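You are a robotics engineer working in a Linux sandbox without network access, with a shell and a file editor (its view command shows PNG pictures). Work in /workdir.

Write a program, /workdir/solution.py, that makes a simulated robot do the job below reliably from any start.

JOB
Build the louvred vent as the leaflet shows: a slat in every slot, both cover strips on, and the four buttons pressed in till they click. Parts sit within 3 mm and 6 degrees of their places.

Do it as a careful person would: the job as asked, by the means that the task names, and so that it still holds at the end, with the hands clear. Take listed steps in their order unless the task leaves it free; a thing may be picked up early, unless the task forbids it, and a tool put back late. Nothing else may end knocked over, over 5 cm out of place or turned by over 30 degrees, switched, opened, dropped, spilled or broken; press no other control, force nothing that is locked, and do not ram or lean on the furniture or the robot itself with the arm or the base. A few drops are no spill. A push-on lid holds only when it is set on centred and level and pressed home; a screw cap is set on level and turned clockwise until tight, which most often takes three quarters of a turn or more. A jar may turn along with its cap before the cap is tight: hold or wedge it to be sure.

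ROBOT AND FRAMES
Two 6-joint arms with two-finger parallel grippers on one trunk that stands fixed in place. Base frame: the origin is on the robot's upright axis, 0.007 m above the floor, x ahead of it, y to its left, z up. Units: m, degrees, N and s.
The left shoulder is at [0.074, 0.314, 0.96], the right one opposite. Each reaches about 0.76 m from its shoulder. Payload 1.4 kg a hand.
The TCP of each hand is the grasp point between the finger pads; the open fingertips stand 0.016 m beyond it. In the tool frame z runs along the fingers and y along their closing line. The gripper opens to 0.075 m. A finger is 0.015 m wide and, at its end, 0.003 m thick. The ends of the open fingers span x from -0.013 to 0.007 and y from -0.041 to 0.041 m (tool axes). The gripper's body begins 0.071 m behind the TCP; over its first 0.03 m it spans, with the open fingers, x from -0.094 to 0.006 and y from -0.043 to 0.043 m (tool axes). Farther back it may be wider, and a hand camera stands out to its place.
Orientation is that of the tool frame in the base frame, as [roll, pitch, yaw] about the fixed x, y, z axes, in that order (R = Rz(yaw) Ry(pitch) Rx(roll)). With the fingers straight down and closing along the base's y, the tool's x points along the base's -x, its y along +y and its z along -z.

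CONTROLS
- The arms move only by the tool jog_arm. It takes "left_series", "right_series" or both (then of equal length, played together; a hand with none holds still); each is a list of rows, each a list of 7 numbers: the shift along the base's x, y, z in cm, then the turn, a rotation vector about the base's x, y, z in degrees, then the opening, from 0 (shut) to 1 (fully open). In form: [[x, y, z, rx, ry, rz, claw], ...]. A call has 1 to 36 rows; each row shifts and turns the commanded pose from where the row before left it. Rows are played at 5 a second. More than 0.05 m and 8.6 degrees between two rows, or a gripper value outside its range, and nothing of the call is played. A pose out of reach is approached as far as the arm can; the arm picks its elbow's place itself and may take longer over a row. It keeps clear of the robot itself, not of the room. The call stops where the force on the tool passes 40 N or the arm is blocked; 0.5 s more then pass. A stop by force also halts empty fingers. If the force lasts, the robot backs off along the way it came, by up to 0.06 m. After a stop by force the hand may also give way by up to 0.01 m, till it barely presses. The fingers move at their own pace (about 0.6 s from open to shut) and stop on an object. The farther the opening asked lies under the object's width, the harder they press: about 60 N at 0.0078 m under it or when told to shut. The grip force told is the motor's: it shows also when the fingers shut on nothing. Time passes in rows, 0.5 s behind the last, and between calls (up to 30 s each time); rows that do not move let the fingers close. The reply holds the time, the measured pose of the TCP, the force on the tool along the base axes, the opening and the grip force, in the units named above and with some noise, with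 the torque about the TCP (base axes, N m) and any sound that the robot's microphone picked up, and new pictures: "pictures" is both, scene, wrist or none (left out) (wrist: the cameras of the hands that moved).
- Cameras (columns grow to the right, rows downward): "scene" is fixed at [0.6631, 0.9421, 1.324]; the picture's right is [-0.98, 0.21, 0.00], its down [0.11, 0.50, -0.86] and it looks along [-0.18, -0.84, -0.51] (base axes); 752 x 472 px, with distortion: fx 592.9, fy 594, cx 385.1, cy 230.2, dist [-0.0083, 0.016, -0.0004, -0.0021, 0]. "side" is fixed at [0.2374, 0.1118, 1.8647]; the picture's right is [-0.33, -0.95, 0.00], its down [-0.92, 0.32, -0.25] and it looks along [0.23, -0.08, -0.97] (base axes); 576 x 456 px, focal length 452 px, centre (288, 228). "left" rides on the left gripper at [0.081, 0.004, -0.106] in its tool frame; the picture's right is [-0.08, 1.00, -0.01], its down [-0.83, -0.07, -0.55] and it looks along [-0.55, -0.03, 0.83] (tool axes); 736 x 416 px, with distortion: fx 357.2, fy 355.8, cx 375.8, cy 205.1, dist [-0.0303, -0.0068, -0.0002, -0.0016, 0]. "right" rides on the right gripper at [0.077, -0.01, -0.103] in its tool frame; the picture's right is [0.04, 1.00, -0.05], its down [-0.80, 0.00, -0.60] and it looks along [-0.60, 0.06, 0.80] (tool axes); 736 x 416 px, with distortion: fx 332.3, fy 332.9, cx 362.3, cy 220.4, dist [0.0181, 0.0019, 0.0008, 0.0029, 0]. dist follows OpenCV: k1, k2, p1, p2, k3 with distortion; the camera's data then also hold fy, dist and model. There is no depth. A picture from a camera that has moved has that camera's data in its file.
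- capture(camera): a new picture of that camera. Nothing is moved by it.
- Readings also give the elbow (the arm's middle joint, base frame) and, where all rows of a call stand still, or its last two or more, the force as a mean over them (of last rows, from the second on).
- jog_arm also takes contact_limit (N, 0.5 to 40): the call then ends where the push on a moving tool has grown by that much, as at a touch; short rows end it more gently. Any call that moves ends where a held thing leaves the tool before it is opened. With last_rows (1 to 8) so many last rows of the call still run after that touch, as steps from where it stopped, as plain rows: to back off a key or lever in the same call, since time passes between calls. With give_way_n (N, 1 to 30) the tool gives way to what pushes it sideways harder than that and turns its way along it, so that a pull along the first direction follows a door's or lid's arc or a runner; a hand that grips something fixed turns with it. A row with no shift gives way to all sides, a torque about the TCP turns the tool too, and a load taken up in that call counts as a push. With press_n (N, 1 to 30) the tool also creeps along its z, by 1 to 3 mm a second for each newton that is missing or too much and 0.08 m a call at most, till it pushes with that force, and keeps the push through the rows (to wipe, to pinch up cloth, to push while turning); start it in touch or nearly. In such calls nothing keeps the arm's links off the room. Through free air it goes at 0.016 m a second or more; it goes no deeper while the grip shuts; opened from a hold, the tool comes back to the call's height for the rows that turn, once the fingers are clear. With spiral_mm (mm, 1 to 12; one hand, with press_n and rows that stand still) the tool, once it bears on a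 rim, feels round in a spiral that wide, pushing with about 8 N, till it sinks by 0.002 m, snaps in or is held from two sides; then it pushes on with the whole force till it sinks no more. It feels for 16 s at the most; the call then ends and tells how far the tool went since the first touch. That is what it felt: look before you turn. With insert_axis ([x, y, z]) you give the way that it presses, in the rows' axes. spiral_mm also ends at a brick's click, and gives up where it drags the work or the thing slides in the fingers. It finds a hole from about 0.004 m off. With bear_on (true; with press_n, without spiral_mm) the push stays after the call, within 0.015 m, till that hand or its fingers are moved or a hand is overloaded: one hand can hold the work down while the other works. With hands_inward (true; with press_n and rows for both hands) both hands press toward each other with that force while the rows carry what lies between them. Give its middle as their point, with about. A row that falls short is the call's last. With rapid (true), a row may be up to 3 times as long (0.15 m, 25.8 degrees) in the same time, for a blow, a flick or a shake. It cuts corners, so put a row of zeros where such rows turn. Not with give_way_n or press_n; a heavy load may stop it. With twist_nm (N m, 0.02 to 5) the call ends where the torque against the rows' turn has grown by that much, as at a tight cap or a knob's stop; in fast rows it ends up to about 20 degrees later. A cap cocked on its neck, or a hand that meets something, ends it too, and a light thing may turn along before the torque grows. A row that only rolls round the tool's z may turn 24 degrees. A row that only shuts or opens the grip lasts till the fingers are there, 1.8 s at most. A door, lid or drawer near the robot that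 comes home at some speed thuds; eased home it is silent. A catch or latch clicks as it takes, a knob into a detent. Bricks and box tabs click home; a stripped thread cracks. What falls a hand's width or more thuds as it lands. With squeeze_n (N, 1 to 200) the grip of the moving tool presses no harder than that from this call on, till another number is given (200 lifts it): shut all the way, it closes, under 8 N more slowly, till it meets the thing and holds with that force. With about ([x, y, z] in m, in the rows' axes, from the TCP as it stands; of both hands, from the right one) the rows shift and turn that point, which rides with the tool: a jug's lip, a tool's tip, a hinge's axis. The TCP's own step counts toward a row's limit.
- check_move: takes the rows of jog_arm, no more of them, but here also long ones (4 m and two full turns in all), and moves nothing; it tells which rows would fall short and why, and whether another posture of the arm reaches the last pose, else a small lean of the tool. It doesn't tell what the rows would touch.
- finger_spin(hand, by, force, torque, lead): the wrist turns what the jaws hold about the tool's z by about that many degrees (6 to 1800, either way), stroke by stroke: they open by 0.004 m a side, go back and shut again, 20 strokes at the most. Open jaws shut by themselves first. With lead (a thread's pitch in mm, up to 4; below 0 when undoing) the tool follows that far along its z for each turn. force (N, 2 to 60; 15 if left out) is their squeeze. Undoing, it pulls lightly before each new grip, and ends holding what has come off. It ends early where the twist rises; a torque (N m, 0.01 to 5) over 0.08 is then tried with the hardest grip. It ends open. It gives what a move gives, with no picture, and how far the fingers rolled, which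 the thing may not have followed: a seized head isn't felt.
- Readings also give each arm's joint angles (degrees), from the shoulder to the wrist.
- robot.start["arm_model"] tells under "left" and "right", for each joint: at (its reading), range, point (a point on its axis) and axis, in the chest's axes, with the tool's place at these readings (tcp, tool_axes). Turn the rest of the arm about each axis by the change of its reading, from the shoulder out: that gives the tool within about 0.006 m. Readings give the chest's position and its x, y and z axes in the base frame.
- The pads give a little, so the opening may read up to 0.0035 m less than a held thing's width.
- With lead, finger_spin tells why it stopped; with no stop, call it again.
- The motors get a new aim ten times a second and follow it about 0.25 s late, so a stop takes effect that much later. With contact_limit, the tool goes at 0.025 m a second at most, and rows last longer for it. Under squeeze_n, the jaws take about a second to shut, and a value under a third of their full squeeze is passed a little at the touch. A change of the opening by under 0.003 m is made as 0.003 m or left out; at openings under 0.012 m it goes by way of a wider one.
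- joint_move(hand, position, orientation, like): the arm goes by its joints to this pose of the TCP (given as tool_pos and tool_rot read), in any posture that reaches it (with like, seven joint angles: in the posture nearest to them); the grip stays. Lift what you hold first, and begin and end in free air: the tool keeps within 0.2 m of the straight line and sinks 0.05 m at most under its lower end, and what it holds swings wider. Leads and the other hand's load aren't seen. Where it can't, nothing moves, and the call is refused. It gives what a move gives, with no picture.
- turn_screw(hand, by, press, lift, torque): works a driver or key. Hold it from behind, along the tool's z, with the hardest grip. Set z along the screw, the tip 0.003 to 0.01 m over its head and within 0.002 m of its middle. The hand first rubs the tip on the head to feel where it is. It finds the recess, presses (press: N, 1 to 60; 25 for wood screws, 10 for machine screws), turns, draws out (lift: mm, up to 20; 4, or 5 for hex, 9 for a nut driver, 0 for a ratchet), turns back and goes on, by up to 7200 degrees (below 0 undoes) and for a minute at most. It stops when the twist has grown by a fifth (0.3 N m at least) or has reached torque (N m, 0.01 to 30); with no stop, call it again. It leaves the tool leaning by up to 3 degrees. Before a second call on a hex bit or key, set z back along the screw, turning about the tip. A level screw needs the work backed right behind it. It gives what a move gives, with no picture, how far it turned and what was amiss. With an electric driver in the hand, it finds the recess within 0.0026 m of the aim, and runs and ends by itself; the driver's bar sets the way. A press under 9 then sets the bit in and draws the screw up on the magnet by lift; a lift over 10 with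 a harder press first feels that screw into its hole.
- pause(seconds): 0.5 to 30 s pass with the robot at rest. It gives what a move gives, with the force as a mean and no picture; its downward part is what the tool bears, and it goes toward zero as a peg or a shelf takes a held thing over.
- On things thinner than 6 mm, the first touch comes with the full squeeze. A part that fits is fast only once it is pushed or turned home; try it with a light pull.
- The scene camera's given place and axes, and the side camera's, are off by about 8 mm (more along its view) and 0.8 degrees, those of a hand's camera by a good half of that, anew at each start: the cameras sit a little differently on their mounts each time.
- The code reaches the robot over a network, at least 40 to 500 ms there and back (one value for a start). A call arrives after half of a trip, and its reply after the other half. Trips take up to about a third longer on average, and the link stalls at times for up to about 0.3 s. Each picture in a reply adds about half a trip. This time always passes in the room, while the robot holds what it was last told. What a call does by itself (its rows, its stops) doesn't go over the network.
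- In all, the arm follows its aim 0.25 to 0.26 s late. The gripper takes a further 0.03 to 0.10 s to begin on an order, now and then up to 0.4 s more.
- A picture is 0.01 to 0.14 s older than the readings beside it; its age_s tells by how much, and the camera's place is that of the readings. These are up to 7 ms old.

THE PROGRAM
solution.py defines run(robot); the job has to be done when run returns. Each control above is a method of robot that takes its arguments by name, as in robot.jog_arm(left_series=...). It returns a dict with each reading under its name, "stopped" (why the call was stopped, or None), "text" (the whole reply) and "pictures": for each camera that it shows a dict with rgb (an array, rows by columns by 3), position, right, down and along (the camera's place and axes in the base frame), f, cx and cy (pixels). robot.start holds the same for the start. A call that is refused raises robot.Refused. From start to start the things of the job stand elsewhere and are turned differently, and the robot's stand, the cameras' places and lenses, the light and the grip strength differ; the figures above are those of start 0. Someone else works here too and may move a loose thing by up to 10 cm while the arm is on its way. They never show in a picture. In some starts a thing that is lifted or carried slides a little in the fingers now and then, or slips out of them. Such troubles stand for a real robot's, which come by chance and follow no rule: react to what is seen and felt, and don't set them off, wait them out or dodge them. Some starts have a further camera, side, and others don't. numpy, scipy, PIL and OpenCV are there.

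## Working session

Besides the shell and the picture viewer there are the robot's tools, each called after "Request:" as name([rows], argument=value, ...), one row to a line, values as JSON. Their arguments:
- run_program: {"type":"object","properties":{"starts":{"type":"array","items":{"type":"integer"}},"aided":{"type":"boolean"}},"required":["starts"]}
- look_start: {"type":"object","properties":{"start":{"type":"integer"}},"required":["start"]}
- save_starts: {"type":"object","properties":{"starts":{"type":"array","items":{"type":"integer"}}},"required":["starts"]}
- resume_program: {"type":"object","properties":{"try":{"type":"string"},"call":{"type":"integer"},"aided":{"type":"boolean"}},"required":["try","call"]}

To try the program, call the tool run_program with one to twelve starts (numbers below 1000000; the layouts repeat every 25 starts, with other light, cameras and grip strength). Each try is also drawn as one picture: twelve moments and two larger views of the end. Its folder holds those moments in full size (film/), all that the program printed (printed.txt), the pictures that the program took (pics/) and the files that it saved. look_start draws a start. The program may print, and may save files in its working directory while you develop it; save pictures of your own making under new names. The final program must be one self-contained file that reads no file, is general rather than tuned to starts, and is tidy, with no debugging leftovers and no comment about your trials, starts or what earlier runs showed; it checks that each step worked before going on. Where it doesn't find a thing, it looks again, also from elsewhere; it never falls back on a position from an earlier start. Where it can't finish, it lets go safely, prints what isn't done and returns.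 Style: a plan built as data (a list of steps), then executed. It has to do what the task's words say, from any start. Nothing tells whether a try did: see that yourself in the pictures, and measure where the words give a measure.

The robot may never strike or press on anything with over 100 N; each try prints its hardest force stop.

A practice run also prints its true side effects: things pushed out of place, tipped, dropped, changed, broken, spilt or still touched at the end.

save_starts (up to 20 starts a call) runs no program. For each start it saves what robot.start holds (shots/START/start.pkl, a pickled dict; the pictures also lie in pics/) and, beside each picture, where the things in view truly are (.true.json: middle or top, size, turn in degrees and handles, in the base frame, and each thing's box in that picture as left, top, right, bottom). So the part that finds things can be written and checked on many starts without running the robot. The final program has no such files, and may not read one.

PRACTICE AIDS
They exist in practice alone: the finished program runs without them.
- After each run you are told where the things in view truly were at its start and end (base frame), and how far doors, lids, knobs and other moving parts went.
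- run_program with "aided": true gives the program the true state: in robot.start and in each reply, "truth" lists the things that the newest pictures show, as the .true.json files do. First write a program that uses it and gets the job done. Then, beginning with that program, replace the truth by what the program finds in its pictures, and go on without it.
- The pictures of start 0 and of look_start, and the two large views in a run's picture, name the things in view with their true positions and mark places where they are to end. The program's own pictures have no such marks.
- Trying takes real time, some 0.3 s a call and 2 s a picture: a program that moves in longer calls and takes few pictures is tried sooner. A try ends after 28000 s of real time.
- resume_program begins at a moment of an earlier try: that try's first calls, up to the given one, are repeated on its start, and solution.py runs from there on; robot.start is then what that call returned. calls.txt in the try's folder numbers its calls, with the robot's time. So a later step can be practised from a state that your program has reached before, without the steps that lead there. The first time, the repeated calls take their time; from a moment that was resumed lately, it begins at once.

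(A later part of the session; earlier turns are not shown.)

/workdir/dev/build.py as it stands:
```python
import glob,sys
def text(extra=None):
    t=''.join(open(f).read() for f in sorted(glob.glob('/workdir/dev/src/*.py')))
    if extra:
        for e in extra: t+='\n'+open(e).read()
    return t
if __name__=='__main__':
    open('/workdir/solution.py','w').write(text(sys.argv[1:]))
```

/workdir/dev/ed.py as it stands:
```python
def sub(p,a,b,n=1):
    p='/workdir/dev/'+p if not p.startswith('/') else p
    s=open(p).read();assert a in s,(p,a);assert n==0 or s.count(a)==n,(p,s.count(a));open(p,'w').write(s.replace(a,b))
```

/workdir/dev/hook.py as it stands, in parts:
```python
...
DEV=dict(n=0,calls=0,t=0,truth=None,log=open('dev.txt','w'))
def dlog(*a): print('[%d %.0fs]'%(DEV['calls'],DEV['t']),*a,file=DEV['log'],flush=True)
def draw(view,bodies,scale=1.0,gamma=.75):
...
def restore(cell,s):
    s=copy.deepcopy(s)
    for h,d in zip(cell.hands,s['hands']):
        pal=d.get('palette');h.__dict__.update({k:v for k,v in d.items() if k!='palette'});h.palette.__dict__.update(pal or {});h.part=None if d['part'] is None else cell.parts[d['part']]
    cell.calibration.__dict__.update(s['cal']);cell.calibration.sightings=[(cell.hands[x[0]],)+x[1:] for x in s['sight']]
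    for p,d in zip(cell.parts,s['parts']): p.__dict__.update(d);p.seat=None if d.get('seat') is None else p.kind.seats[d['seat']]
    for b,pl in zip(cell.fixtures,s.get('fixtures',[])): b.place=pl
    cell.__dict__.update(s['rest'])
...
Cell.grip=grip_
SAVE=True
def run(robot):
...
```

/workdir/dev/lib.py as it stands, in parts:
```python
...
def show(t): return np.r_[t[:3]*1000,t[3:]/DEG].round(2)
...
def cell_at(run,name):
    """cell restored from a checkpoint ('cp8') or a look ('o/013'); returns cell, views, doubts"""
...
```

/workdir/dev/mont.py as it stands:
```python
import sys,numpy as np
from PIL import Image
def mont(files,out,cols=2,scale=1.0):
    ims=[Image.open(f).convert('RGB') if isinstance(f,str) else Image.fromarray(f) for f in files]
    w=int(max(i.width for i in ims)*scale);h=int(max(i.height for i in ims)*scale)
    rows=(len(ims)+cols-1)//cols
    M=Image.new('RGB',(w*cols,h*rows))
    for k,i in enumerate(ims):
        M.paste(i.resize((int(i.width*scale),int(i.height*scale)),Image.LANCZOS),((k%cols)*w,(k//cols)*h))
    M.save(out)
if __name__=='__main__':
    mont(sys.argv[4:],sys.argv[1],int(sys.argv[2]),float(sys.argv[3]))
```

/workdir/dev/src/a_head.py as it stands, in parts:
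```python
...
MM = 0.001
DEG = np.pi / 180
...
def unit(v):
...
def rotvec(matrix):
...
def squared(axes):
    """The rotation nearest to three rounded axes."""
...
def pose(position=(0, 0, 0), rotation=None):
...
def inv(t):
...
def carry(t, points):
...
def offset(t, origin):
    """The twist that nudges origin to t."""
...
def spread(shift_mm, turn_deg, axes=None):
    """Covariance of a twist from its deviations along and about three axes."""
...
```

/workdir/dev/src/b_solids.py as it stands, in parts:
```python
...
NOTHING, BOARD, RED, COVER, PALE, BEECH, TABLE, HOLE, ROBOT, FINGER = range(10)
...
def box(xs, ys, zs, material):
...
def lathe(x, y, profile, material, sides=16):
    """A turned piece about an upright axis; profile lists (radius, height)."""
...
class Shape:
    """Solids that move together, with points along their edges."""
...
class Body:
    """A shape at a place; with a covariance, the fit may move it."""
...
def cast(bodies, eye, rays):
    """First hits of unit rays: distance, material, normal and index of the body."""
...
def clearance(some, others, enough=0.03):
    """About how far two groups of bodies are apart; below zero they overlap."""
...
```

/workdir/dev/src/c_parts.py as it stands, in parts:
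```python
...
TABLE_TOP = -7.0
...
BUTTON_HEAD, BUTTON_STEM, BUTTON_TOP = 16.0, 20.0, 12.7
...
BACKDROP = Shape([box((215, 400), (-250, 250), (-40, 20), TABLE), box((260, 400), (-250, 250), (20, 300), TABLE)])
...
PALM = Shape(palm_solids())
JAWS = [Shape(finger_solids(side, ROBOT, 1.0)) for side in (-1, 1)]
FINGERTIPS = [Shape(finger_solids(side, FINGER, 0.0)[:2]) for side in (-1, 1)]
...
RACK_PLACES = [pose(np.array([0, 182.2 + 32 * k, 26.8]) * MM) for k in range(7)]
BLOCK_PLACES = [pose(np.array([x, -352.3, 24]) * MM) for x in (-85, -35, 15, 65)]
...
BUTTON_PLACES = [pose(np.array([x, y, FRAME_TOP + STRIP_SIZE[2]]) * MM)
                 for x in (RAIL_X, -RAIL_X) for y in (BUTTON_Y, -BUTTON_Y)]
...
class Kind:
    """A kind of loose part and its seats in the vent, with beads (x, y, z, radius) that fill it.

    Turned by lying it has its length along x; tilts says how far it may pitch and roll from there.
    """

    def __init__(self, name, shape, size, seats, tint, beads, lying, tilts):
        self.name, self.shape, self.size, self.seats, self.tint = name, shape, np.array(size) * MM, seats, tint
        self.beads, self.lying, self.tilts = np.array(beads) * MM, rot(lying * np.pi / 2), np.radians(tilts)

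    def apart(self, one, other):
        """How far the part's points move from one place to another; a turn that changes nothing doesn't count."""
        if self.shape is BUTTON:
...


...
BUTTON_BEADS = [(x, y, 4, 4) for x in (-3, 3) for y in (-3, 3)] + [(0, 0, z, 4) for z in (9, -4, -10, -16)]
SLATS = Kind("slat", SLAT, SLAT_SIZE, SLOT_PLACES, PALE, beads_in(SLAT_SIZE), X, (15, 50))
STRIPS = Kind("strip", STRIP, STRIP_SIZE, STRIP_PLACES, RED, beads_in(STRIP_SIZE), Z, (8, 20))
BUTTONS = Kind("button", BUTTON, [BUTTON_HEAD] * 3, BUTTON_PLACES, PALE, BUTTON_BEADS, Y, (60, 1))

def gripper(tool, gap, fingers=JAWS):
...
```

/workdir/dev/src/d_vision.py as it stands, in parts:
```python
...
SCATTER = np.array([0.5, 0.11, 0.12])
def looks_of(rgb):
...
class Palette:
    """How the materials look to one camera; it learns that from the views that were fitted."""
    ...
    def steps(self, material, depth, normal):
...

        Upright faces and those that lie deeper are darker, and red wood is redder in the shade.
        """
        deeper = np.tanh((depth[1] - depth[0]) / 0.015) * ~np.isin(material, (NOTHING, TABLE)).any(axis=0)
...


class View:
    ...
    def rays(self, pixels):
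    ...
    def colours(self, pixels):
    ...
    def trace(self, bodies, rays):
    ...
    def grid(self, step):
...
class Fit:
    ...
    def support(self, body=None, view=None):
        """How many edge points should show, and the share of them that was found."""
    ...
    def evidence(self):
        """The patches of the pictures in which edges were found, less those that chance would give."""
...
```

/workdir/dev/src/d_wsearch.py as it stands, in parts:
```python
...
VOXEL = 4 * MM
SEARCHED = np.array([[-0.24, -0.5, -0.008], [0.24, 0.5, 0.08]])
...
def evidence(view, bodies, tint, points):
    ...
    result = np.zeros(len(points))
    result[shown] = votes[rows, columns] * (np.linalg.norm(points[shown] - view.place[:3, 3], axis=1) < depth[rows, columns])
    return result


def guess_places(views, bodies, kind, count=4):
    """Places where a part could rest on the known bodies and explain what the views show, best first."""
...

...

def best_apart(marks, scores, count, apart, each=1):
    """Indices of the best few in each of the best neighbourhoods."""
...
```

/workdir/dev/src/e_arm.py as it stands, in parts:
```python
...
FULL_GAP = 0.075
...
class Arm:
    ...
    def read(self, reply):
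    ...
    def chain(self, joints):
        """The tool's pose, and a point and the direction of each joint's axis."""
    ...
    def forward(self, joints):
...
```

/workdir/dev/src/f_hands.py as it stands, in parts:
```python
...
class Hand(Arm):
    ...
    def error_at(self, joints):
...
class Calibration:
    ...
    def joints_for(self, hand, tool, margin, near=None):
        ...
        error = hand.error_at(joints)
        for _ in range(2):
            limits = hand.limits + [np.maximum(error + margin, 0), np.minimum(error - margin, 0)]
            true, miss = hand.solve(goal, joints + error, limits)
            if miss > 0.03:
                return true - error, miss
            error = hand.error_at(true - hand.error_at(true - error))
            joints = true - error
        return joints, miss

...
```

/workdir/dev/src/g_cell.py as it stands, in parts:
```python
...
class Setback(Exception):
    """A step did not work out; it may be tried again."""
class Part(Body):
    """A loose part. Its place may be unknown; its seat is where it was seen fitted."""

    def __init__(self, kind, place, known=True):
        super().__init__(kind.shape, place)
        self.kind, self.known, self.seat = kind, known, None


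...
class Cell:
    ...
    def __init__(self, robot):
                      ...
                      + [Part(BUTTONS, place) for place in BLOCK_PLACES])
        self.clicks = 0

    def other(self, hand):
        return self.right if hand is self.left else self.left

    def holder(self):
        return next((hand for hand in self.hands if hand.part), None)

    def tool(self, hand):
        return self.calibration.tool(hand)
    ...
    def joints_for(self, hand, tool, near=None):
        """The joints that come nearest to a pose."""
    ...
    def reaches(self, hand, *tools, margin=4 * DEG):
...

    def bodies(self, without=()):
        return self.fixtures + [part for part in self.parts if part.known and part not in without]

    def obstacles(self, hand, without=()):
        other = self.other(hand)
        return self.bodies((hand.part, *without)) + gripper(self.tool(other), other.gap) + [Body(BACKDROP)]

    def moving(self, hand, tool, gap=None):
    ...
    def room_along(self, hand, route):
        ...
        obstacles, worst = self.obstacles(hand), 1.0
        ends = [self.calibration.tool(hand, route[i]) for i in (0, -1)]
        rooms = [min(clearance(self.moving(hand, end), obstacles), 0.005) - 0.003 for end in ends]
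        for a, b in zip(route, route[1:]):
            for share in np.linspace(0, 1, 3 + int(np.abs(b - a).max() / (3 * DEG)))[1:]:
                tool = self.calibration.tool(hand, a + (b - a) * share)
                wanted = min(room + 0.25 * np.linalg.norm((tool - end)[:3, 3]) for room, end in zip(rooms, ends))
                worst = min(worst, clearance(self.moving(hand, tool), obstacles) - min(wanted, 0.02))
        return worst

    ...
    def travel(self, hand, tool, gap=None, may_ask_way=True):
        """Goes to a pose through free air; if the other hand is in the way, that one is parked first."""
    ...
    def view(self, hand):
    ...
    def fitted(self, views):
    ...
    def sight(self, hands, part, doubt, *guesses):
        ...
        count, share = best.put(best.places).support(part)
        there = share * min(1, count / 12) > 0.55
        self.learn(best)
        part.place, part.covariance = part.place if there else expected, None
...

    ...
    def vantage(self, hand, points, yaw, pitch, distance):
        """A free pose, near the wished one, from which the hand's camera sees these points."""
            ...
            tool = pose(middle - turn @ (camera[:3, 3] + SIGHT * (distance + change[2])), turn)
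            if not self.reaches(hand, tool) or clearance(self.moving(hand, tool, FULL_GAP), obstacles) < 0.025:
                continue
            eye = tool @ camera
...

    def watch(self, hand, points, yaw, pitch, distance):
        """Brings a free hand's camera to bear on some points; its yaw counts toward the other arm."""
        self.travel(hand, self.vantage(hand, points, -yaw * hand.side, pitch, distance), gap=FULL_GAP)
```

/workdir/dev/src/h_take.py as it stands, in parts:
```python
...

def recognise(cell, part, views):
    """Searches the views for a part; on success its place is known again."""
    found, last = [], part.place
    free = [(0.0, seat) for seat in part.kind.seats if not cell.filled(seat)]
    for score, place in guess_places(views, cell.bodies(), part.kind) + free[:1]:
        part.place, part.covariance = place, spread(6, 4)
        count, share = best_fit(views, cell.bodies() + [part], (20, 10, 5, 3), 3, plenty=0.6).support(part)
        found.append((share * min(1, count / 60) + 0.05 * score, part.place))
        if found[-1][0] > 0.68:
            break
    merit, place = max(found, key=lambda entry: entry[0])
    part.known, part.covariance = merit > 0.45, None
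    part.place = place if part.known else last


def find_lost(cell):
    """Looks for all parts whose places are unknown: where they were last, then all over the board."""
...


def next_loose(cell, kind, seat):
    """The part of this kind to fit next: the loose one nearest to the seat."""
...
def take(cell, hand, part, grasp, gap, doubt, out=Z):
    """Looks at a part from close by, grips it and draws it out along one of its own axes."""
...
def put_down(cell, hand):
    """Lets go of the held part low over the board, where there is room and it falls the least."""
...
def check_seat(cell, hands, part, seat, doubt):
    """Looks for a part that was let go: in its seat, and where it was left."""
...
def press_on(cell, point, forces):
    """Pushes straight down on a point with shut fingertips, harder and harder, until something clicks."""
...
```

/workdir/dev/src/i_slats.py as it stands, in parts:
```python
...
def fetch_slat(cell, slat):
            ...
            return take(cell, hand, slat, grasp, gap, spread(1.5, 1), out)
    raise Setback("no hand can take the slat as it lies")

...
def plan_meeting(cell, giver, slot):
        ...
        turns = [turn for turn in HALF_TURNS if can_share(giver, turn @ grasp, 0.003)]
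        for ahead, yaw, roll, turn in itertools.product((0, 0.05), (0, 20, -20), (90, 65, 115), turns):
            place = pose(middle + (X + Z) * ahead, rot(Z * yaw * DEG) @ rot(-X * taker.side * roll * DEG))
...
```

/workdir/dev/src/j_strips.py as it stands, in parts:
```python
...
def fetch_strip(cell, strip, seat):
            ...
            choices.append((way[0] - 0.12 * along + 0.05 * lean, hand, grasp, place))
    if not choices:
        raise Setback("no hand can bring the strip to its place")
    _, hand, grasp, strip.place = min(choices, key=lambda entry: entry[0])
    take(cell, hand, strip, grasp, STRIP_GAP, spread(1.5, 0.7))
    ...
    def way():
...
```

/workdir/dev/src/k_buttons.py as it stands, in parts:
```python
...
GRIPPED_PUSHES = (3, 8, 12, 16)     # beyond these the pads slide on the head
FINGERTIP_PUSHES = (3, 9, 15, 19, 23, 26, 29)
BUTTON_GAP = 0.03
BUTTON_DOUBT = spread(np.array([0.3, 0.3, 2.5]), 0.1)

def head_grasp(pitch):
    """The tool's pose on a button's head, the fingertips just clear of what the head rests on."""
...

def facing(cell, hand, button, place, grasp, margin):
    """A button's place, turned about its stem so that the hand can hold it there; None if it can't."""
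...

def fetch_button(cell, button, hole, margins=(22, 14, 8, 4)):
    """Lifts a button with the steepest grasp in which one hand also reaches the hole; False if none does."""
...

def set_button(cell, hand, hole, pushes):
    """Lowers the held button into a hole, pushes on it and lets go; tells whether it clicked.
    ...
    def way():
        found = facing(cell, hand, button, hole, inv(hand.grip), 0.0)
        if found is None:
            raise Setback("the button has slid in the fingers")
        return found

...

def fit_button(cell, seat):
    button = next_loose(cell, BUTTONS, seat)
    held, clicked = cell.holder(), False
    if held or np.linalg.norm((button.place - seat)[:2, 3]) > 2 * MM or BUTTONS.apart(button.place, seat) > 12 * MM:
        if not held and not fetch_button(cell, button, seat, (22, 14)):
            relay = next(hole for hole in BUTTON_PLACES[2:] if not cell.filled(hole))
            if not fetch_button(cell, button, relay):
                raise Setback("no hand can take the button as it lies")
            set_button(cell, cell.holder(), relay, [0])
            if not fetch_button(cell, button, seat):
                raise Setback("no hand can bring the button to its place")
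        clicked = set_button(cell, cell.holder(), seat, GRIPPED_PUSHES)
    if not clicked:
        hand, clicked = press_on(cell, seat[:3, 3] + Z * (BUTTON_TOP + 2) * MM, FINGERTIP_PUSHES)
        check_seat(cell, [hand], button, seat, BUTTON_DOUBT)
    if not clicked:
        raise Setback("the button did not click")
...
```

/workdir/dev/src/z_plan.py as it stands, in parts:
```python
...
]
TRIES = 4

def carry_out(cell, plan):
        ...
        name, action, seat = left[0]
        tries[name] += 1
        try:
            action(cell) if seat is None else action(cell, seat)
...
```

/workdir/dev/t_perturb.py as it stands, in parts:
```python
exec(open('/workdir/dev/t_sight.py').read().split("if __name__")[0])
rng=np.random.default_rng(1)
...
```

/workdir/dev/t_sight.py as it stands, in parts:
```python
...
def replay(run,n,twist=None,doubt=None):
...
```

```bash
cd /workdir && cat > /tmp/a1.py <<'E'
exec(open('/workdir/dev/lib.py').read())
def skel(h,q):
    tool,p,a=h.chain(q)
    pts=[p[1],p[2],p[3],p[4],p[5],carry(tool,[-.044,0,-.07])]
    return np.concatenate([np.linspace(a,b,12) for a,b in zip(pts,pts[1:])])
def dist(cell):
    a,b=[skel(h,h.joints) for h in cell.hands]
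    d=np.linalg.norm(a[:,None]-b,axis=2);i,j=np.unravel_index(d.argmin(),d.shape)
    g=clearance(gripper(cell.left.reading,cell.left.gap),gripper(cell.right.reading,cell.right.gap),.2)
    g2=clearance(gripper(cell.tool(cell.left),cell.left.gap),gripper(cell.tool(cell.right),cell.right.gap),.2)
    return round(d.min()*1000),round(i/12,1),round(j/12,1),round(g*1000),round(g2*1000)
for n in ('ck13','ck17','ck18','ck19'):
    cell,_,_=cell_at('021_start8',n)
    print(n,dist(cell))
    for h in cell.hands: print(h.name,np.degrees(h.joints),np.degrees(h.aim),h.reading[:3,3],cell.tool(h)[:3,3]*1000)
cell,_,_=cell_at('021_start8','ck13')
for h in cell.hands: print(h.chain(h.joints)[1]*1000, h.reading)
rows=[]
for run in sorted(glob.glob('/workdir/runs/021_*')):
    r=os.path.basename(run)
    for f in sorted(glob.glob(run+'/o/*.pkl')):
        d=pickle.load(open(f,'rb'))
        if len(d['views'])<2: continue
        cell=cell_at(r,'cp0')[0];restore(cell,d['state']);rows.append((dist(cell),r,f[-7:-4]))
for x in sorted(rows)[:12]: print(x)
for x in sorted(rows,key=lambda x:x[0][3])[:12]: print(x)
E
python3 /tmp/a1.py
```

```text
ck13 (125, np.float64(4.9), np.float64(1.6), 38, 34)
left [ 59.71  -6.83 114.98  51.27 130.27  58.83] [ 59.68  -6.87 115.05  51.14 130.22  58.67] [0.28 0.08 0.98] [-269.87  103.86  237.95]
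right [45.25 60.66 45.64 45.42 89.05 -1.04] [45.36 60.29 46.37 44.84 89.2  -1.15] [0.46 0.11 0.85] [-84.46 115.68 101.88]
ck17 (562, np.float64(4.9), np.float64(1.8), 200, 200)
left [-19.98  -1.79 105.92  67.26  89.   -23.19] [-20.01  -1.8  105.9   67.28  89.01 -23.12] [0.3  0.4  0.98] [-228.25  414.71  236.08]
right [ 20.07  79.32  19.1   85.93  99.74 -75.42] [ 20.1   78.98  20.6   85.2   99.73 -75.32] [ 0.56 -0.19  0.8 ] [ -15.24 -193.79   57.02]
ck18 (563, np.float64(4.9), np.float64(1.8), 200, 200)
left [-19.98  -1.79 105.92  67.26  89.   -23.19] [-20.01  -1.8  105.9   67.28  89.01 -23.12] [0.3  0.4  0.98] [-228.25  414.71  236.08]
right [ 19.93  79.95  18.38  86.41  99.74 -75.49] [ 19.87  79.76  19.22  85.88  99.82 -75.53] [ 0.55 -0.2   0.8 ] [ -15.87 -196.02   53.93]
ck19 (564, np.float64(4.9), np.float64(1.8), 200, 200)
left [-19.98  -1.79 105.92  67.26  89.   -23.19] [-20.01  -1.8  105.9   67.28  89.01 -23.12] [0.3  0.4  0.98] [-228.25  414.71  236.08]
right [ 19.86  81.36  16.09  87.47  99.59 -75.44] [ 19.73  82.04  15.    88.    99.54 -75.38] [ 0.55 -0.2   0.8 ] [ -15.76 -197.04   48.56]
[[  60.05  300.07  919.1 ]
 [  70.09  282.83  960.  ]
 [  54.31  309.9  1222.17]
 [ 181.03   92.69 1202.83]
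 [ 212.83   38.23 1147.42]
 [ 218.61   73.53 1108.31]] [[-0.71 -0.12  0.69  0.28]
 [-0.08  0.99  0.09  0.08]
 [-0.7   0.01 -0.71  0.98]
 [ 0.    0.    0.    1.  ]]
[[  59.75 -299.93  919.1 ]
 [  73.79 -285.74  960.  ]
 [ 235.87 -122.31 1089.32]
 [ 413.44   56.51 1078.15]
 [ 462.64  106.08 1031.76]
 [ 449.49   93.7   981.9 ]] [[-0.61 -0.73  0.32  0.46]
 [-0.64  0.69  0.35  0.11]
 [-0.47  0.01 -0.88  0.85]
 [ 0.    0.    0.    1.  ]]
((108, np.float64(4.9), np.float64(2.9), 27, 33), '021_start4', '061')
((110, np.float64(4.9), np.float64(2.9), 31, 33), '021_start4', '070')
((116, np.float64(4.9), np.float64(2.9), 33, 38), '021_start4', '060')
((117, np.float64(4.9), np.float64(2.9), 35, 37), '021_start4', '069')
((122, np.float64(4.9), np.float64(4.9), 22, 29), '021_start6', '045')
((123, np.float64(4.9), np.float64(3.5), 31, 38), '021_start2', '066')
((123, np.float64(4.9), np.float64(3.5), 31, 39), '021_start2', '067')
((125, np.float64(4.9), np.float64(3.2), 12, 32), '021_start2', '056')
((125, np.float64(4.9), np.float64(3.8), 33, 39), '021_start2', '068')
((125, np.float64(4.9), np.float64(4.4), 11, 15), '021_start2', '058')
((126, np.float64(4.9), np.float64(4.9), 23, 28), '021_start6', '050')
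((128, np.float64(4.9), np.float64(2.8), 15, 36), '021_start2', '057')
((125, np.float64(4.9), np.float64(4.4), 11, 15), '021_start2', '058')
((125, np.float64(4.9), np.float64(3.2), 12, 32), '021_start2', '056')
((139, np.float64(4.9), np.float64(4.4), 14, 15), '021_start8', '058')
((128, np.float64(4.9), np.float64(2.8), 15, 36), '021_start2', '057')
((160, np.float64(4.9), np.float64(3.2), 17, 21), '021_start6', '056')
((160, np.float64(4.9), np.float64(2.9), 17, 21), '021_start6', '057')
((159, np.float64(4.9), np.float64(4.4), 17, 19), '021_start6', '058')
((141, np.float64(4.9), np.float64(3.2), 17, 32), '021_start8', '056')
((142, np.float64(4.9), np.float64(2.8), 17, 18), '021_start8', '057')
((164, np.float64(4.9), np.float64(3.6), 18, 22), '021_start7', '056')
((158, np.float64(4.9), np.float64(4.6), 18, 22), '021_start7', '058')
((168, np.float64(4.9), np.float64(3.4), 19, 23), '021_start7', '057')
```

```bash
cd /workdir && cat > /tmp/a2.py <<'E'
exec(open('/workdir/dev/lib.py').read())
cell,_,_=cell_at('021_start8','ck17')
h=cell.right
def tr(hand,tool,**k):
    q=cell.joints_for(hand,tool);print('goal',np.degrees(q),show(offset(cell.calibration.tool(hand,q),tool)),tool[:3,3]*1000,np.degrees(hand.error_at(q)),'now',np.degrees(hand.joints),np.degrees(hand.error_at(hand.joints)));raise SystemExit
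cell.travel=tr;cell.park=lambda h:0
try: put_down(cell,h)
except SystemExit: pass
def segd(P,a,b):
    t=np.clip((P-a)@(b-a)/((b-a)@(b-a)),0,1);return np.linalg.norm(P-a-t[:,None]*(b-a),axis=1).min()
def dist(cell):
    out=[]
    for h in cell.hands:
        o=cell.other(h);p=o.chain(o.joints)[1]
        P=np.concatenate([carry(b.place,b.shape.feelers) for b in gripper(h.reading,h.gap)])
        out+=[round(segd(P,p[i],p[i+1])*1000) for i in (1,2,3)]
    return out
print(dist(cell_at('021_start8','ck13')[0]))
rows=[]
for run in sorted(glob.glob('/workdir/runs/02[01]_*')):
    r=os.path.basename(run)
    for f in sorted(glob.glob(run+'/o/*.pkl')):
        d=pickle.load(open(f,'rb'))
        cell=cell_at(r,'cp0')[0];restore(cell,d['state']);rows.append((dist(cell),r,f[-7:-4]))
for i in range(6): print(i,sorted([(x[0][i],)+x[1:] for x in rows])[:6])
E
python3 /tmp/a2.py
```

```text
goal [ 19.7   80.85  10.83  91.27  99.7  -75.5 ] [-1.46 -0.26  2.99 -0.02 -0.42  0.11] [ -10.   -195.78   73.34] [ 0.14  4.8  -8.02  2.86 -0.02  1.53] now [ 20.07  79.32  19.1   85.93  99.74 -75.42] [ 0.18 -3.88  9.17 -5.86  0.09  1.54]
[142, 59, 113, 368, 222, 163]
0 [(194, '021_start7', '073'), (195, '021_start4', '072'), (199, '021_start7', '074'), (203, '021_start4', '073'), (217, '021_start6', '072'), (221, '021_start6', '073')]
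1 [(82, '021_start2', '057'), (86, '021_start2', '056'), (87, '021_start8', '057'), (89, '021_start4', '066'), (91, '021_start4', '061'), (91, '021_start7', '073')]
2 [(76, '021_start2', '056'), (77, '020_start0', '043'), (77, '021_start4', '061'), (79, '021_start2', '057'), (79, '021_start4', '070'), (80, '020_start0', '035')]
3 [(243, '021_start0', '063'), (244, '021_start0', '064'), (274, '021_start6', '064'), (275, '021_start6', '063'), (278, '021_start6', '045'), (279, '021_start4', '061')]
4 [(98, '021_start4', '063'), (108, '021_start4', '064'), (109, '021_start7', '064'), (112, '021_start7', '065'), (117, '021_start6', '064'), (118, '021_start6', '063')]
5 [(90, '021_start4', '063'), (96, '021_start7', '065'), (97, '021_start4', '064'), (97, '021_start7', '064'), (117, '021_start6', '064'), (118, '021_start6', '063')]
```

```bash
cd /workdir && python3 dev/mont.py /tmp/m.png 2 0.8 runs/021_start5/o/034l.jpg runs/021_start5/o/034r.jpg runs/021_start0/o/017l.jpg runs/021_start0/o/017r.jpg; for s in 0 2 3 4 5 6 7 8; do echo -n "$s: "; grep -A1 -B0 "slat \[(" runs/021_start$s/dev.txt | grep -B1 "hand_over" | grep -o "\[(.*)\]" | tr -d ' ' | tr '\n' ' '; echo; done
```

```text
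0: [(119,0.59),(121,0.69)] [(121,0.61),(120,0.73)] [(124,0.58),(121,0.69)] [(118,0.59),(124,0.57)] [(120,0.58),(120,0.65)] [(120,0.57),(120,0.7)] [(115,0.63),(111,0.65)] 
2: [(109,0.52),(106,0.77)] [(104,0.59),(105,0.82)] [(110,0.52),(104,0.8)] [(92,0.54),(102,0.75)] [(105,0.59),(102,0.74)] [(106,0.6),(106,0.75)] [(107,0.62),(104,0.78)] 
3: [(87,0.66),(96,0.73)] [(97,0.67),(95,0.73)] [(91,0.68),(92,0.72)] 
4: [(97,0.62),(92,0.75)] [(95,0.65),(96,0.76)] [(96,0.62),(96,0.72)] [(99,0.62),(93,0.68)] [(99,0.59),(93,0.71)] [(99,0.6),(94,0.75)] [(94,0.67),(98,0.73)] 
5: [(101,0.5),(115,0.67)] [(106,0.48),(116,0.74)] [(107,0.45),(117,0.69)] 
6: [(113,0.63),(106,0.75)] [(113,0.66),(109,0.7)] [(109,0.64),(110,0.68)] [(111,0.63),(112,0.64)] [(114,0.64),(109,0.74)] [(110,0.65),(108,0.74)] [(112,0.66),(110,0.74)] 
7: [(93,0.6),(143,0.79)] [(101,0.63),(147,0.79)] [(104,0.63),(148,0.79)] [(97,0.65),(144,0.72)] [(99,0.61),(147,0.76)] [(106,0.59),(147,0.78)] [(104,0.65),(147,0.78)] 
8: [(72,0.71),(112,0.78)] [(72,0.78),(111,0.81)] [(76,0.74),(113,0.78)] [(106,0.78),(111,0.72)] [(107,0.78),(113,0.71)] [(75,0.76),(116,0.77)] [(75,0.75),(109,0.78)] 
```

View /tmp/m.png

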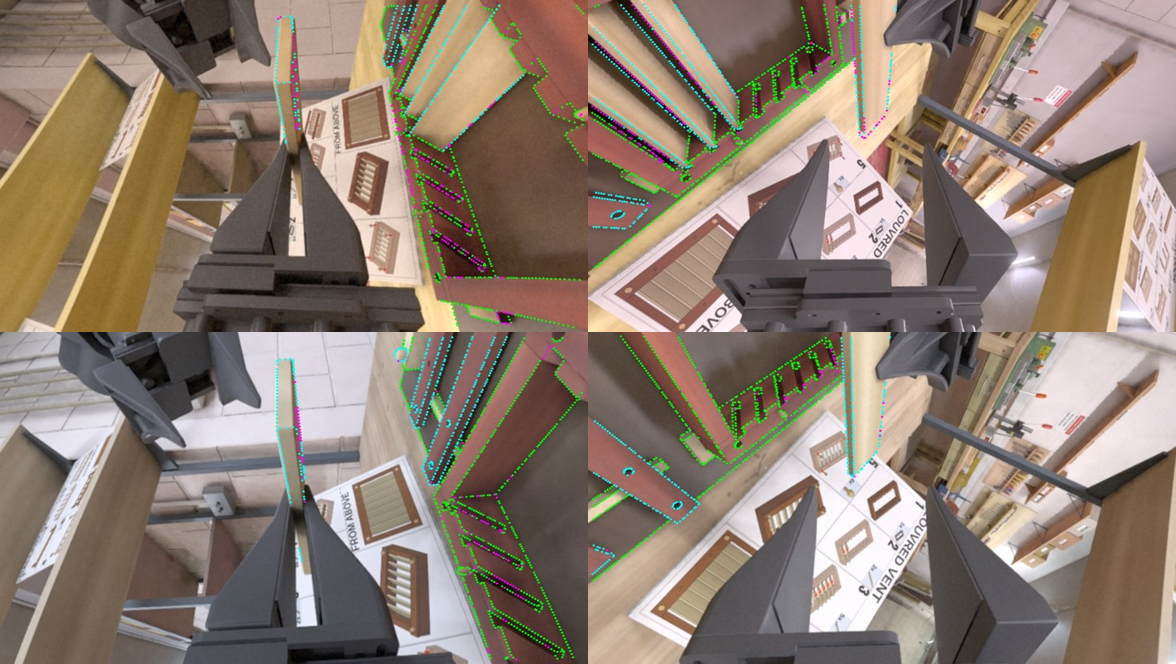

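```bash
cd /workdir && cat > /tmp/a3.py <<'E'
__name__='x'
exec(open('/workdir/dev/t_sight.py').read())
def mk(under,nd):
    def steps(self, material, depth, normal):
        deeper = np.tanh((depth[1] - depth[0]) / 0.015) * ~np.isin(material, (NOTHING, TABLE)).any(axis=0)
        lit=np.interp(normal[...,2],(-1,0,1),(-under,0,.35))
        light = (lit[1]-lit[0]) * (material != FINGER).all(axis=0) - 0.4 * deeper
        step = self.looks[material[1]] - self.looks[material[0]]
        step[:, 0] += light
        step[:, 1] -= 0.2 * light * np.isin(material, (RED, COVER)).mean(axis=0)
        u=np.maximum(-normal[...,2],0).max(axis=0)
        return step, SCATTER + 0.25 * np.abs(step) + self.doubt[material].sum(axis=0) + np.outer(np.abs(deeper), X / 5)+np.outer(u,nd)
    return steps
cases=[('021_start5',34),('021_start0',17),('021_start2',17),('021_start7',17),('021_start5',17)]
for under,nd in ((.35,(0,0,0)),(.8,(0,0,0)),(.35,(.2,.15,.1)),(.8,(.2,.15,.1)),(.6,(.1,.25,.1))):
    Palette.steps=mk(under,nd)
    print(under,nd,[replay(*c)['sup'] for c in cases])
r=replay('021_start5',34);v=r['fit'].views[0]
px=v.grid(1).reshape(-1,2);px=px[(abs(px[:,0]-370)<40)&(px[:,1]<330)]
d,m,n,o=v.trace([r['part']],v.rays(px))
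L=looks_of(v.colours(px))
for nn in np.unique(n[(o==0)].round(1),axis=0):
    k=(o==0)&(abs(n-nn).max(1)<.06);print(nn,k.sum(),np.median(L[k],0))
print(np.median(L[o==-1],0))
E
python3 /tmp/a3.py
```

```text
0.35 (0, 0, 0) [[(101, 0.52), (117, 0.52)], [(119, 0.59), (121, 0.69)], [(109, 0.52), (106, 0.77)], [(93, 0.6), (143, 0.79)], [(101, 0.5), (115, 0.67)]]
0.8 (0, 0, 0) [[(102, 0.5), (117, 0.52)], [(119, 0.6), (118, 0.68)], [(109, 0.54), (106, 0.77)], [(98, 0.59), (143, 0.8)], [(104, 0.44), (115, 0.72)]]
0.35 (0.2, 0.15, 0.1) [[(110, 0.62), (110, 0.57)], [(124, 0.67), (117, 0.69)], [(109, 0.69), (105, 0.76)], [(97, 0.7), (143, 0.8)], [(109, 0.64), (109, 0.73)]]
0.8 (0.2, 0.15, 0.1) [[(111, 0.63), (110, 0.58)], [(124, 0.69), (117, 0.69)], [(109, 0.69), (105, 0.76)], [(99, 0.71), (143, 0.8)], [(110, 0.65), (110, 0.73)]]
0.6 (0.1, 0.25, 0.1) [[(111, 0.64), (110, 0.57)], [(124, 0.69), (120, 0.69)], [(110, 0.7), (105, 0.76)], [(99, 0.71), (143, 0.8)], [(111, 0.65), (109, 0.73)]]
[-1. -0.  0.] 1620 [6.06 0.24 0.39]
[-0.  0. -1.] 1148 [5.3  0.45 0.72]
[-0.  1.  0.] 1908 [5.67 0.27 0.4 ]
[6.03 0.17 0.1 ]
```

```bash
cd /workdir && cat > /tmp/e1.py <<'E'
exec(open('/workdir/dev/ed.py').read())
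# undersides
sub('src/d_vision.py','''        Upright faces and those that lie deeper are darker, and red wood is redder in the shade.
        """''','''        Upright faces and those that lie deeper are darker, red wood is redder in the shade,
        and undersides take on the table's warm light.
        """''')
sub('src/d_vision.py','''        step = self.looks[material[1]] - self.looks[material[0]]
''','''        under = np.maximum(-normal[..., 2:], 0) * (material != FINGER)[..., None]
        step = self.looks[material[1]] - self.looks[material[0]] + (under[1] - under[0]) * (-0.2, 0.15, 0.2)
''')
sub('src/d_vision.py','''        return step, SCATTER + 0.25 * np.abs(step) + self.doubt[material].sum(axis=0) + np.outer(np.abs(deeper), X / 5)
''','''        doubt = (self.doubt[material] + 0.1 * under).sum(axis=0) + np.outer(np.abs(deeper), X / 5)
        return step, SCATTER + 0.25 * np.abs(step) + doubt
''')
# joints_for near full stretch
sub('src/f_hands.py','''            error = hand.error_at(true - hand.error_at(true - error))
''','''            for _ in range(2):
                error = hand.error_at(np.clip(true - error, *hand.limits))
''')
# forearms
sub('src/c_parts.py','''JAWS = [''','''FOREARM = Shape([lathe(0, 0, [(50, 0), (50, 270)], ROBOT, 8)])
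JAWS = [''')
sub('src/g_cell.py','''    def obstacles(self, hand, without=()):
        other = self.other(hand)
        return self.bodies((hand.part, *without)) + gripper(self.tool(other), other.gap) + [Body(BACKDROP)]
''','''    def forearm(self, hand, joints):
        _, points, axes = hand.chain(joints)
        along = unit(points[3] - points[2])
        place = pose(points[2], squared([np.cross(axes[2], along), axes[2], along]))
        return [Body(FOREARM, inv(self.calibration.jig) @ place)]

    def obstacles(self, hand):
        other = self.other(hand)
        arm = gripper(self.tool(other), other.gap) + self.forearm(other, other.joints)
        return self.bodies([hand.part]) + arm + [Body(BACKDROP)]

    def room(self, hand, joints, obstacles, gap=None):
        """The clearance of the hand, its load and its forearm in a posture."""
        tool = self.calibration.tool(hand, joints)
        return clearance(self.moving(hand, tool, gap) + self.forearm(hand, joints), obstacles)
''')
sub('src/g_cell.py','''        ends = [self.calibration.tool(hand, route[i]) for i in (0, -1)]
        rooms = [min(clearance(self.moving(hand, end), obstacles), 0.005) - 0.003 for end in ends]
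''','''        ends = [hand.forward(route[i])[:3, 3] for i in (0, -1)]
        rooms = [min(self.room(hand, route[i], obstacles), 0.005) - 0.003 for i in (0, -1)]
''')
sub('src/g_cell.py','''                tool = self.calibration.tool(hand, a + (b - a) * share)
                wanted = min(room + 0.25 * np.linalg.norm((tool - end)[:3, 3]) for room, end in zip(rooms, ends))
                worst = min(worst, clearance(self.moving(hand, tool), obstacles) - min(wanted, 0.02))
''','''                joints = a + (b - a) * share
                wanted = min(rooms + 0.25 * np.linalg.norm(hand.forward(joints)[:3, 3] - ends, axis=1))
                worst = min(worst, self.room(hand, joints, obstacles) - min(wanted, 0.02))
''')
sub('src/g_cell.py','''            if not self.reaches(hand, tool) or clearance(self.moving(hand, tool, FULL_GAP), obstacles) < 0.025:
''','''            joints, miss = self.calibration.joints_for(hand, tool, 4 * DEG)
            if miss > 1e-4 or self.room(hand, joints, obstacles, FULL_GAP) < 0.025:
''')
# variation
sub('src/g_cell.py','''        self.clicks = 0

''','''        self.clicks = 0
        self.setbacks = 0

    def varied(self, *choices):
        """The choices in another order after each setback of the present step."""
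        first = self.setbacks % len(choices)
        return choices[first:] + choices[:first]

''')
sub('src/g_cell.py','''        self.travel(hand, self.vantage(hand, points, -yaw * hand.side, pitch, distance), gap=FULL_GAP)''','''        yaw += self.varied(0, -25, 20)[0]
        self.travel(hand, self.vantage(hand, points, -yaw * hand.side, pitch, distance), gap=FULL_GAP)''')
sub('src/g_cell.py','''        there = share * min(1, count / 12) > 0.55
''','''        there = share * min(1, count / 12) > (0.5 if self.holder() else 0.55)
''')
sub('src/i_slats.py','''itertools.product((0, 0.05), (0, 20, -20), (90, 65, 115), turns)''','''itertools.product((0, 0.05), cell.varied(0, 20, -20), (90, 65, 115), turns)''')
sub('src/z_plan.py','''        tries[name] += 1
''','''        cell.setbacks = tries[name]
        tries[name] += 1
''')
sub('src/z_plan.py','TRIES = 4','TRIES = 7')
# search
s=open('/workdir/dev/src/d_wsearch.py').read()
a,b=s.index('def guess_places'),s.index('def best_apart')
s=s[:a]+'''class Search:
    """Where, in a grid over the board, views show a part's tint that the known bodies don't explain."""

    def __init__(self, views, bodies, kind):
        self.kind = kind
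        self.grid = np.stack(np.meshgrid(*(np.arange(*span, VOXEL) for span in SEARCHED.T), indexing="ij"), axis=-1)
        field = sum(evidence(view, bodies, kind.tint, self.grid.reshape(-1, 3)) for view in views)
        self.field = field.reshape(self.grid.shape[:3])
        sky = Z * 8.0
        rays = unit(self.grid[:, :, 0].reshape(-1, 3) - sky)
        ground = np.maximum(sky[2] + cast(bodies, sky, rays)[0] * rays[:, 2], TABLE_TOP * MM)
        self.ground = ground.reshape(self.grid.shape[:2])

    def cells(self, points):
        cells = np.rint((points - SEARCHED[0]) / VOXEL).astype(int)
        return tuple(np.moveaxis(np.clip(cells, 0, np.array(self.field.shape) - 1), -1, 0))

    def score(self, place):
        return self.field[self.cells(carry(place, self.kind.beads[:, :3]))].mean()

    def rest(self, trials):
        """Lowers each trial (x, y, yaw, pitch, roll) until it touches; gives scores, heights and rotations."""
        turns = Rotation.from_euler("ZYX", trials[:, 2:]).as_matrix() @ self.kind.lying
        beads = np.einsum("pij,nj->pni", turns, self.kind.beads[:, :3])
        beads[..., :2] += trials[:, None, :2]
        ground = self.ground[self.cells(beads)[:2]]
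        heights = (ground + self.kind.beads[:, 3] - beads[..., 2]).max(axis=1)
        beads[..., 2] += heights[:, None]
        return self.field[self.cells(beads)].mean(axis=1) - 25 * (heights - ground.mean(axis=1)), heights, turns

    def guesses(self, count=4):
        """Places where the part could rest on the known bodies and explain what the views show, best first."""
        chance, tilts = np.random.default_rng(0), self.kind.tilts
        over = self.grid[..., 2] - self.ground[..., None]
        appeal = np.maximum(self.field * (over > 0) * (over < 0.035), 0).max(axis=2).ravel() ** 2 + 1e-9
        seeds = self.grid[:, :, 0, :2].reshape(-1, 2)[chance.choice(len(appeal), 20000, p=appeal / appeal.sum())]
        trials = np.c_[seeds, chance.uniform(-np.pi, np.pi, len(seeds)),
                       chance.normal(0, tilts, (len(seeds), 2)) * (chance.random((len(seeds), 2)) < 0.4)]
        for size in (1.0, 0.7, 0.5, 0.3, 0.2, 0.1):
            trials = trials[best_apart(trials[:, :2], self.rest(trials)[0], 12, 0.03, 25)]
            jitter = chance.normal(0, 1, (12, len(trials), 5)) * (chance.random((12, len(trials), 5)) < 0.5)
            trials = np.r_[trials, (trials + jitter * size * [0.012, 0.012, 0.12, *tilts / 2]).reshape(-1, 5)]
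        scores, heights, turns = self.rest(trials)
        return [pose((*trials[i, :2], heights[i]), turns[i]) for i in best_apart(trials[:, :2], scores, count, 0.015)]


'''+s[b:]
open('/workdir/dev/src/d_wsearch.py','w').write(s)
sub('src/d_wsearch.py','''    result[shown] = votes[rows, columns] * (np.linalg.norm(points[shown] - view.place[:3, 3], axis=1) < depth[rows, columns])
''','''    distances = np.linalg.norm(points[shown] - view.place[:3, 3], axis=1)
    result[shown] = votes[rows, columns] * (distances < depth[rows, columns])
''')
sub('src/c_parts.py','''    """A kind of loose part and its seats in the vent, with beads (x, y, z, radius) that fill it.
''','''    """A kind of loose part, its seats in the vent and in the store, and beads (x, y, z, radius) that fill it.
''')
sub('src/c_parts.py','''size, seats, tint, beads, lying, tilts):
        self.name, self.shape, self.size, self.seats, self.tint = name, shape, np.array(size) * MM, seats, tint
''','''size, seats, stores, tint, beads, lying, tilts):
        self.name, self.shape, self.size = name, shape, np.array(size) * MM
        self.seats, self.stores, self.tint = seats, stores, tint
''')
sub('src/c_parts.py','SLOT_PLACES, PALE','SLOT_PLACES, RACK_PLACES, PALE')
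sub('src/c_parts.py','STRIP_PLACES, RED','STRIP_PLACES, [], RED')
sub('src/c_parts.py','BUTTON_PLACES, PALE','BUTTON_PLACES, BLOCK_PLACES, PALE')
s=open('/workdir/dev/src/h_take.py').read()
a,b=s.index('def recognise'),s.index('def find_lost')
s=s[:a]+'''def recognise(cell, part, views):
    """Searches the views for a part; where both its tint and its edges show, its place is known again."""
    search, last, found = Search(views, cell.bodies(), part.kind), part.place, []
    sockets = sorted(cell.vacant(part.kind.seats + part.kind.stores), key=search.score)[-2:]
    for place in search.guesses() + sockets:
        part.place, part.covariance = place, spread(6, 4)
        count, share = best_fit(views, cell.bodies() + [part], (20, 10, 5, 3), 3, plenty=0.65).support(part)
        found.append((share * min(1, count / 60) + 0.1 * np.clip(search.score(part.place) - 0.5, -2, 0.5), part.place))
        if found[-1][0] > 0.75:
            break
    merit, place = max(found, key=lambda entry: entry[0])
    part.known, part.covariance = merit > 0.55, None
    part.place = place if part.known else last


'''+s[b:]
open('/workdir/dev/src/h_take.py','w').write(s)
sub('src/g_cell.py','''    def bodies(self, without=()):''','''    def vacant(self, places):
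        there = [part.place[:3, 3] for part in self.parts if part.known]
        return [place for place in places if np.linalg.norm(there - place[:3, 3], axis=1).min() > 0.015]

    def bodies(self, without=()):''')
# buttons
s=open('/workdir/dev/src/k_buttons.py').read()
a,b=s.index('def fetch_button'),s.index('def set_button')
s=s[:a]+'''def fetch_button(cell, button, seat):
    """Lifts a button with the steepest grasp in which one hand also reaches its seat, or else a hole on the way."""
    direct = [(seat, margin) for margin in (22, 14, 8, 4)]
    relayed = [(hole, margin) for hole in cell.vacant(RELAYS)[:1] for margin in (22, 14, 8, 4)]
    goals = direct + relayed if any(in_hole(button, hole) for hole in RELAYS) else direct[:2] + relayed + direct[2:]
    for (hole, margin), pitch, hand in itertools.product(goals, (12, 18, 24, 29, 33, 37, 40, 43, 46, 48), cell.hands):
        grasp = head_grasp(pitch)
        if facing(cell, hand, button, hole, grasp, margin * DEG) is not None:
            place = facing(cell, hand, button, button.place, grasp, 4 * DEG)
            if place is not None:
                button.place, button.goal = place, hole
                return take(cell, hand, button, grasp, BUTTON_GAP, spread(0.4, 1))
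    button.known = False
    raise Setback("no hand can take the button as it lies")


'''+s[b:s.index('def fit_button')]+'''def fit_button(cell, seat):
    button, clicked = next_loose(cell, BUTTONS, seat), False
    for _ in range(3):
        if cell.holder() or not in_hole(button, seat):
            if not cell.holder():
                fetch_button(cell, button, seat)
            clicked = set_button(cell, cell.holder(), button.goal, GRIPPED_PUSHES if button.goal is seat else [0])
    if not in_hole(button, seat):
        raise Setback("the button is not in its hole")
    if not clicked:
        hand, clicked = press_on(cell, seat[:3, 3] + Z * (BUTTON_TOP + 2) * MM, FINGERTIP_PUSHES)
        check_seat(cell, [hand], button, seat, BUTTON_DOUBT)
    if not clicked:
        raise Setback("the button did not click")
    button.seat = button.place = seat
'''
s=s.replace('''def facing(cell''','''def in_hole(button, hole):
    return np.linalg.norm((button.place - hole)[:2, 3]) < 2 * MM and BUTTONS.apart(button.place, hole) < 12 * MM


def facing(cell''').replace('''BUTTON_GAP = 0.03
''','''RELAYS = BUTTON_PLACES[2:]     # both hands reach these holes
BUTTON_GAP = 0.03
''').replace('''        if found is None:
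''','''        if found is None:
            put_down(cell, hand)
''')
open('/workdir/dev/src/k_buttons.py','w').write(s)
sub('src/g_cell.py','''Its place may be unknown; its seat is where it was seen fitted."""''','''Its place may be unknown; its goal is where it is being taken, its seat where it was fitted."""''')
sub('src/g_cell.py','self.kind, self.known, self.seat = kind, known, None','self.kind, self.known, self.goal, self.seat = kind, known, None, None')
sub('src/i_slats.py','''    raise Setback("no hand can take the slat''','''    slat.known = False
    raise Setback("no hand can take the slat''')
sub('src/j_strips.py','''    if not choices:
''','''    if not choices:
        strip.known = False
''')
sub('hook.py','''SAVE=True''','''_recognise=recognise
def recognise(cell,part,views):
    _recognise(cell,part,views);dlog(' recognise',part.kind.name,len(views),'views to',DEV['n'],part.known,(part.place[:3,3]*1000).round(),(rotvec(part.place[:3,:3])/DEG).round())
SAVE=True''')
E
python3 /tmp/e1.py && cat > dev/t_rec.py <<'E'
# python3 dev/t_rec.py run first last : replays recognise on looks first..last
exec(open('/workdir/dev/lib.py').read())
def rec(run,ns,show_=True):
    views=[]
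    for n in ns:
        cell,v,_=cell_at(run,'o/%03d'%n);cell.fitted(v);v[0].covariance=spread(.5,.1);views+=v
    global best_fit,Search
    _b,_S=best_fit,Search;box={}
    class S(_S):
        def __init__(s,*a): _S.__init__(s,*a);box['s']=s
    def b(views,bodies,*a,**k):
        p=bodies[-1];p0=p.place;f=_b(views,bodies,*a,**k);c,s=f.support(p)
        print('  ',(p0[:3,3]*1000).round(),round(box['s'].score(p0),2),'->',(p.place[:3,3]*1000).round(),(rotvec(p.place[:3,:3])/DEG).round(),c,round(s,2),'score',round(box['s'].score(p.place),2));return f
    best_fit,Search=b,S
    for p in cell.parts:
        if not p.known: t=time.time();recognise(cell,p,views);print(run,p.kind.name,p.known,(p.place[:3,3]*1000).round(),'%.1fs'%(time.time()-t))
    best_fit,Search=_b,_S
    if show_:
        for i,v in enumerate(views[-4:]): Image.fromarray(draw(v,cell.bodies(),1,False)).save('/tmp/v%d.png'%i)
        mont('/tmp/m.png',2,.9,['/tmp/v%d.png'%i for i in range(len(views[-4:]))])
    return cell,views
if __name__=='__main__': rec(sys.argv[1],range(int(sys.argv[2]),int(sys.argv[3])+1))
E
cat dev/mont.py; grep -n "look\|TROUBLE\|STEP" runs/021_start3/dev.txt | sed -n '/slipped/,$p' | head -12 | cut -c1-100
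```

```text
import sys,numpy as np
from PIL import Image
def mont(files,out,cols=2,scale=1.0):
    ims=[Image.open(f).convert('RGB') if isinstance(f,str) else Image.fromarray(f) for f in files]
    w=int(max(i.width for i in ims)*scale);h=int(max(i.height for i in ims)*scale)
    rows=(len(ims)+cols-1)//cols
    M=Image.new('RGB',(w*cols,h*rows))
    for k,i in enumerate(ims):
        M.paste(i.resize((int(i.width*scale),int(i.height*scale)),Image.LANCZOS),((k%cols)*w,(k//cols)*h))
    M.save(out)
if __name__=='__main__':
    mont(sys.argv[4:],sys.argv[1],int(sys.argv[2]),float(sys.argv[3]))
102:[137 294s] TROUBLE Setback('a slat slipped out of the left hand')
103:[137 294s] STEP 5 slat 4 ck 7
104:[141 302s]  look 32 left 1307 0.76 [-0.    0.16 -0.03  0.03  0.01  0.05]
106:[143 306s]  look 33 left 1013 0.75 [-0.06 -0.4   0.16 -0.02 -0.01 -0.06]
107:[145 311s]  look 34 left 1164 0.73 [ 0.09  0.08 -0.04 -0.03 -0.04 -0.01]
108:[147 325s]  look 35 right 1267 0.65 [-0.06 -0.43 -0.15 -0.07 -0.1  -0.05]
110:[147 325s] TROUBLE Setback('a slat is not where it was')
111:[147 325s] STEP 5 slat 4 ck 8
112:[150 335s]  look 36 right 1511 0.73 [-0.41 -0.02  0.32  0.04 -0.02  0.02]
113:[152 339s]  look 37 right 1076 0.74 [-0.29 -0.34 -0.13  0.16 -0.05 -0.01]
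114:[154 345s]  look 38 right 1505 0.72 [-0.43  0.39  0.22  0.02 -0.02  0.03]
115:[156 358s]  look 39 right 1398 0.72 [ 1.3  -0.85  0.16 -0.05 -0.05 -0.35]
```

```bash
cd /workdir && python3 - <<'E'
exec(open('/workdir/dev/ed.py').read())
s=open('/workdir/dev/t_rec.py').read()
a=s.index("        for i,v in enumerate(views[-4:])");b=s.index("    return cell,views")
s=s[:a]+"        mont([draw(v,cell.bodies(),1,False) for v in views[-4:]],'/tmp/m.png',2,.9)\n"+s[b:]
open('/workdir/dev/t_rec.py','w').write(s)
sub('hook.py',"else p.kind.seats[d['seat']]\n","else p.kind.seats[d['seat']];p.goal=next((x for x in p.kind.seats if np.array_equal(x,p.goal)),p.goal)\n")
E
python3 dev/t_rec.py 021_start3 32 34; python3 dev/t_rec.py 021_start3 36 38;  python3 dev/t_rec.py 021_start3 13 15; grep -n "look\|TROUBLE\|STEP\|TRUTH" runs/020_start3/dev.txt | sed -n '/TROUBLE/,$p' | head -12 | cut -c1-100
```

```text
   [209. -48.  -4.] 0.3 -> [205. -58.  -1.] [53. 91. 91.] 165 0.32 score 0.3
   [236.  -8.  -4.] 0.3 -> [230. -16.  -7.] [ 88.   1. -17.] 173 0.33 score 0.3
   [236. -25.  -4.] 0.3 -> [219. -36. -12.] [ 40. 116. 120.] 120 0.37 score 0.26
   [226. -64.  -4.] 0.3 -> [234. -59.   2.] [80. 79. 62.] 207 0.45 score 0.3
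   [ 0. -0. 23.] -1.34 -> [ -7. -26.  28.] [41.  2. -5.] 110 0.81 score 0.06
021_start3 slat True [ -7. -26.  28.] 9.5s
   [243. 429.  -4.] 0.3 -> [242. 437.  17.] [  37. -105. -107.] 98 0.35 score 0.3
   [225. 427.  -4.] 0.3 -> [224. 430.   9.] [  51. -104. -104.] 105 0.26 score 0.29
   [210. 405.  -4.] 0.3 -> [210. 408.  -5.] [82. 42. 36.] 90 0.3 score 0.28
   [265. 154.  -4.] 0.29 -> [266. 164.  13.] [-15. 122. 118.] 150 0.44 score -0.36
   [  0. 182.  27.] -2.49 -> [-16. 174.  54.] [ 5. -2. -2.] 385 0.41 score -2.6
   [  0. 278.  27.] -2.4 -> [ -7. 278.  28.] [4. 1. 1.] 223 0.79 score -2.47
021_start3 slat True [ -7. 278.  28.] 10.7s
   [  17. -188.   13.] 2.37 -> [   7. -185.   13.] [ 1. -1. 88.] 516 0.81 score 2.32
021_start3 strip True [   7. -185.   13.] 2.0s
   [ -11. -249.   13.] 1.76 -> [ -21. -254.   13.] [ -0.  -0. -88.] 365 0.81 score 1.62
021_start3 strip True [ -21. -254.   13.] 1.8s
45:[69 147s] TROUBLE Setback('the slat is not home')
46:[69 147s] STEP 2 slat 1 ck 4
47:[69 147s] TROUBLE Setback('no hand can take the slat as it lies')
48:[69 147s] STEP 2 slat 1 ck 5
49:[69 147s] TROUBLE Setback('no hand can take the slat as it lies')
50:[69 147s] STEP 2 slat 1 ck 6
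51:[69 147s] TROUBLE Setback('no hand can take the slat as it lies')
```

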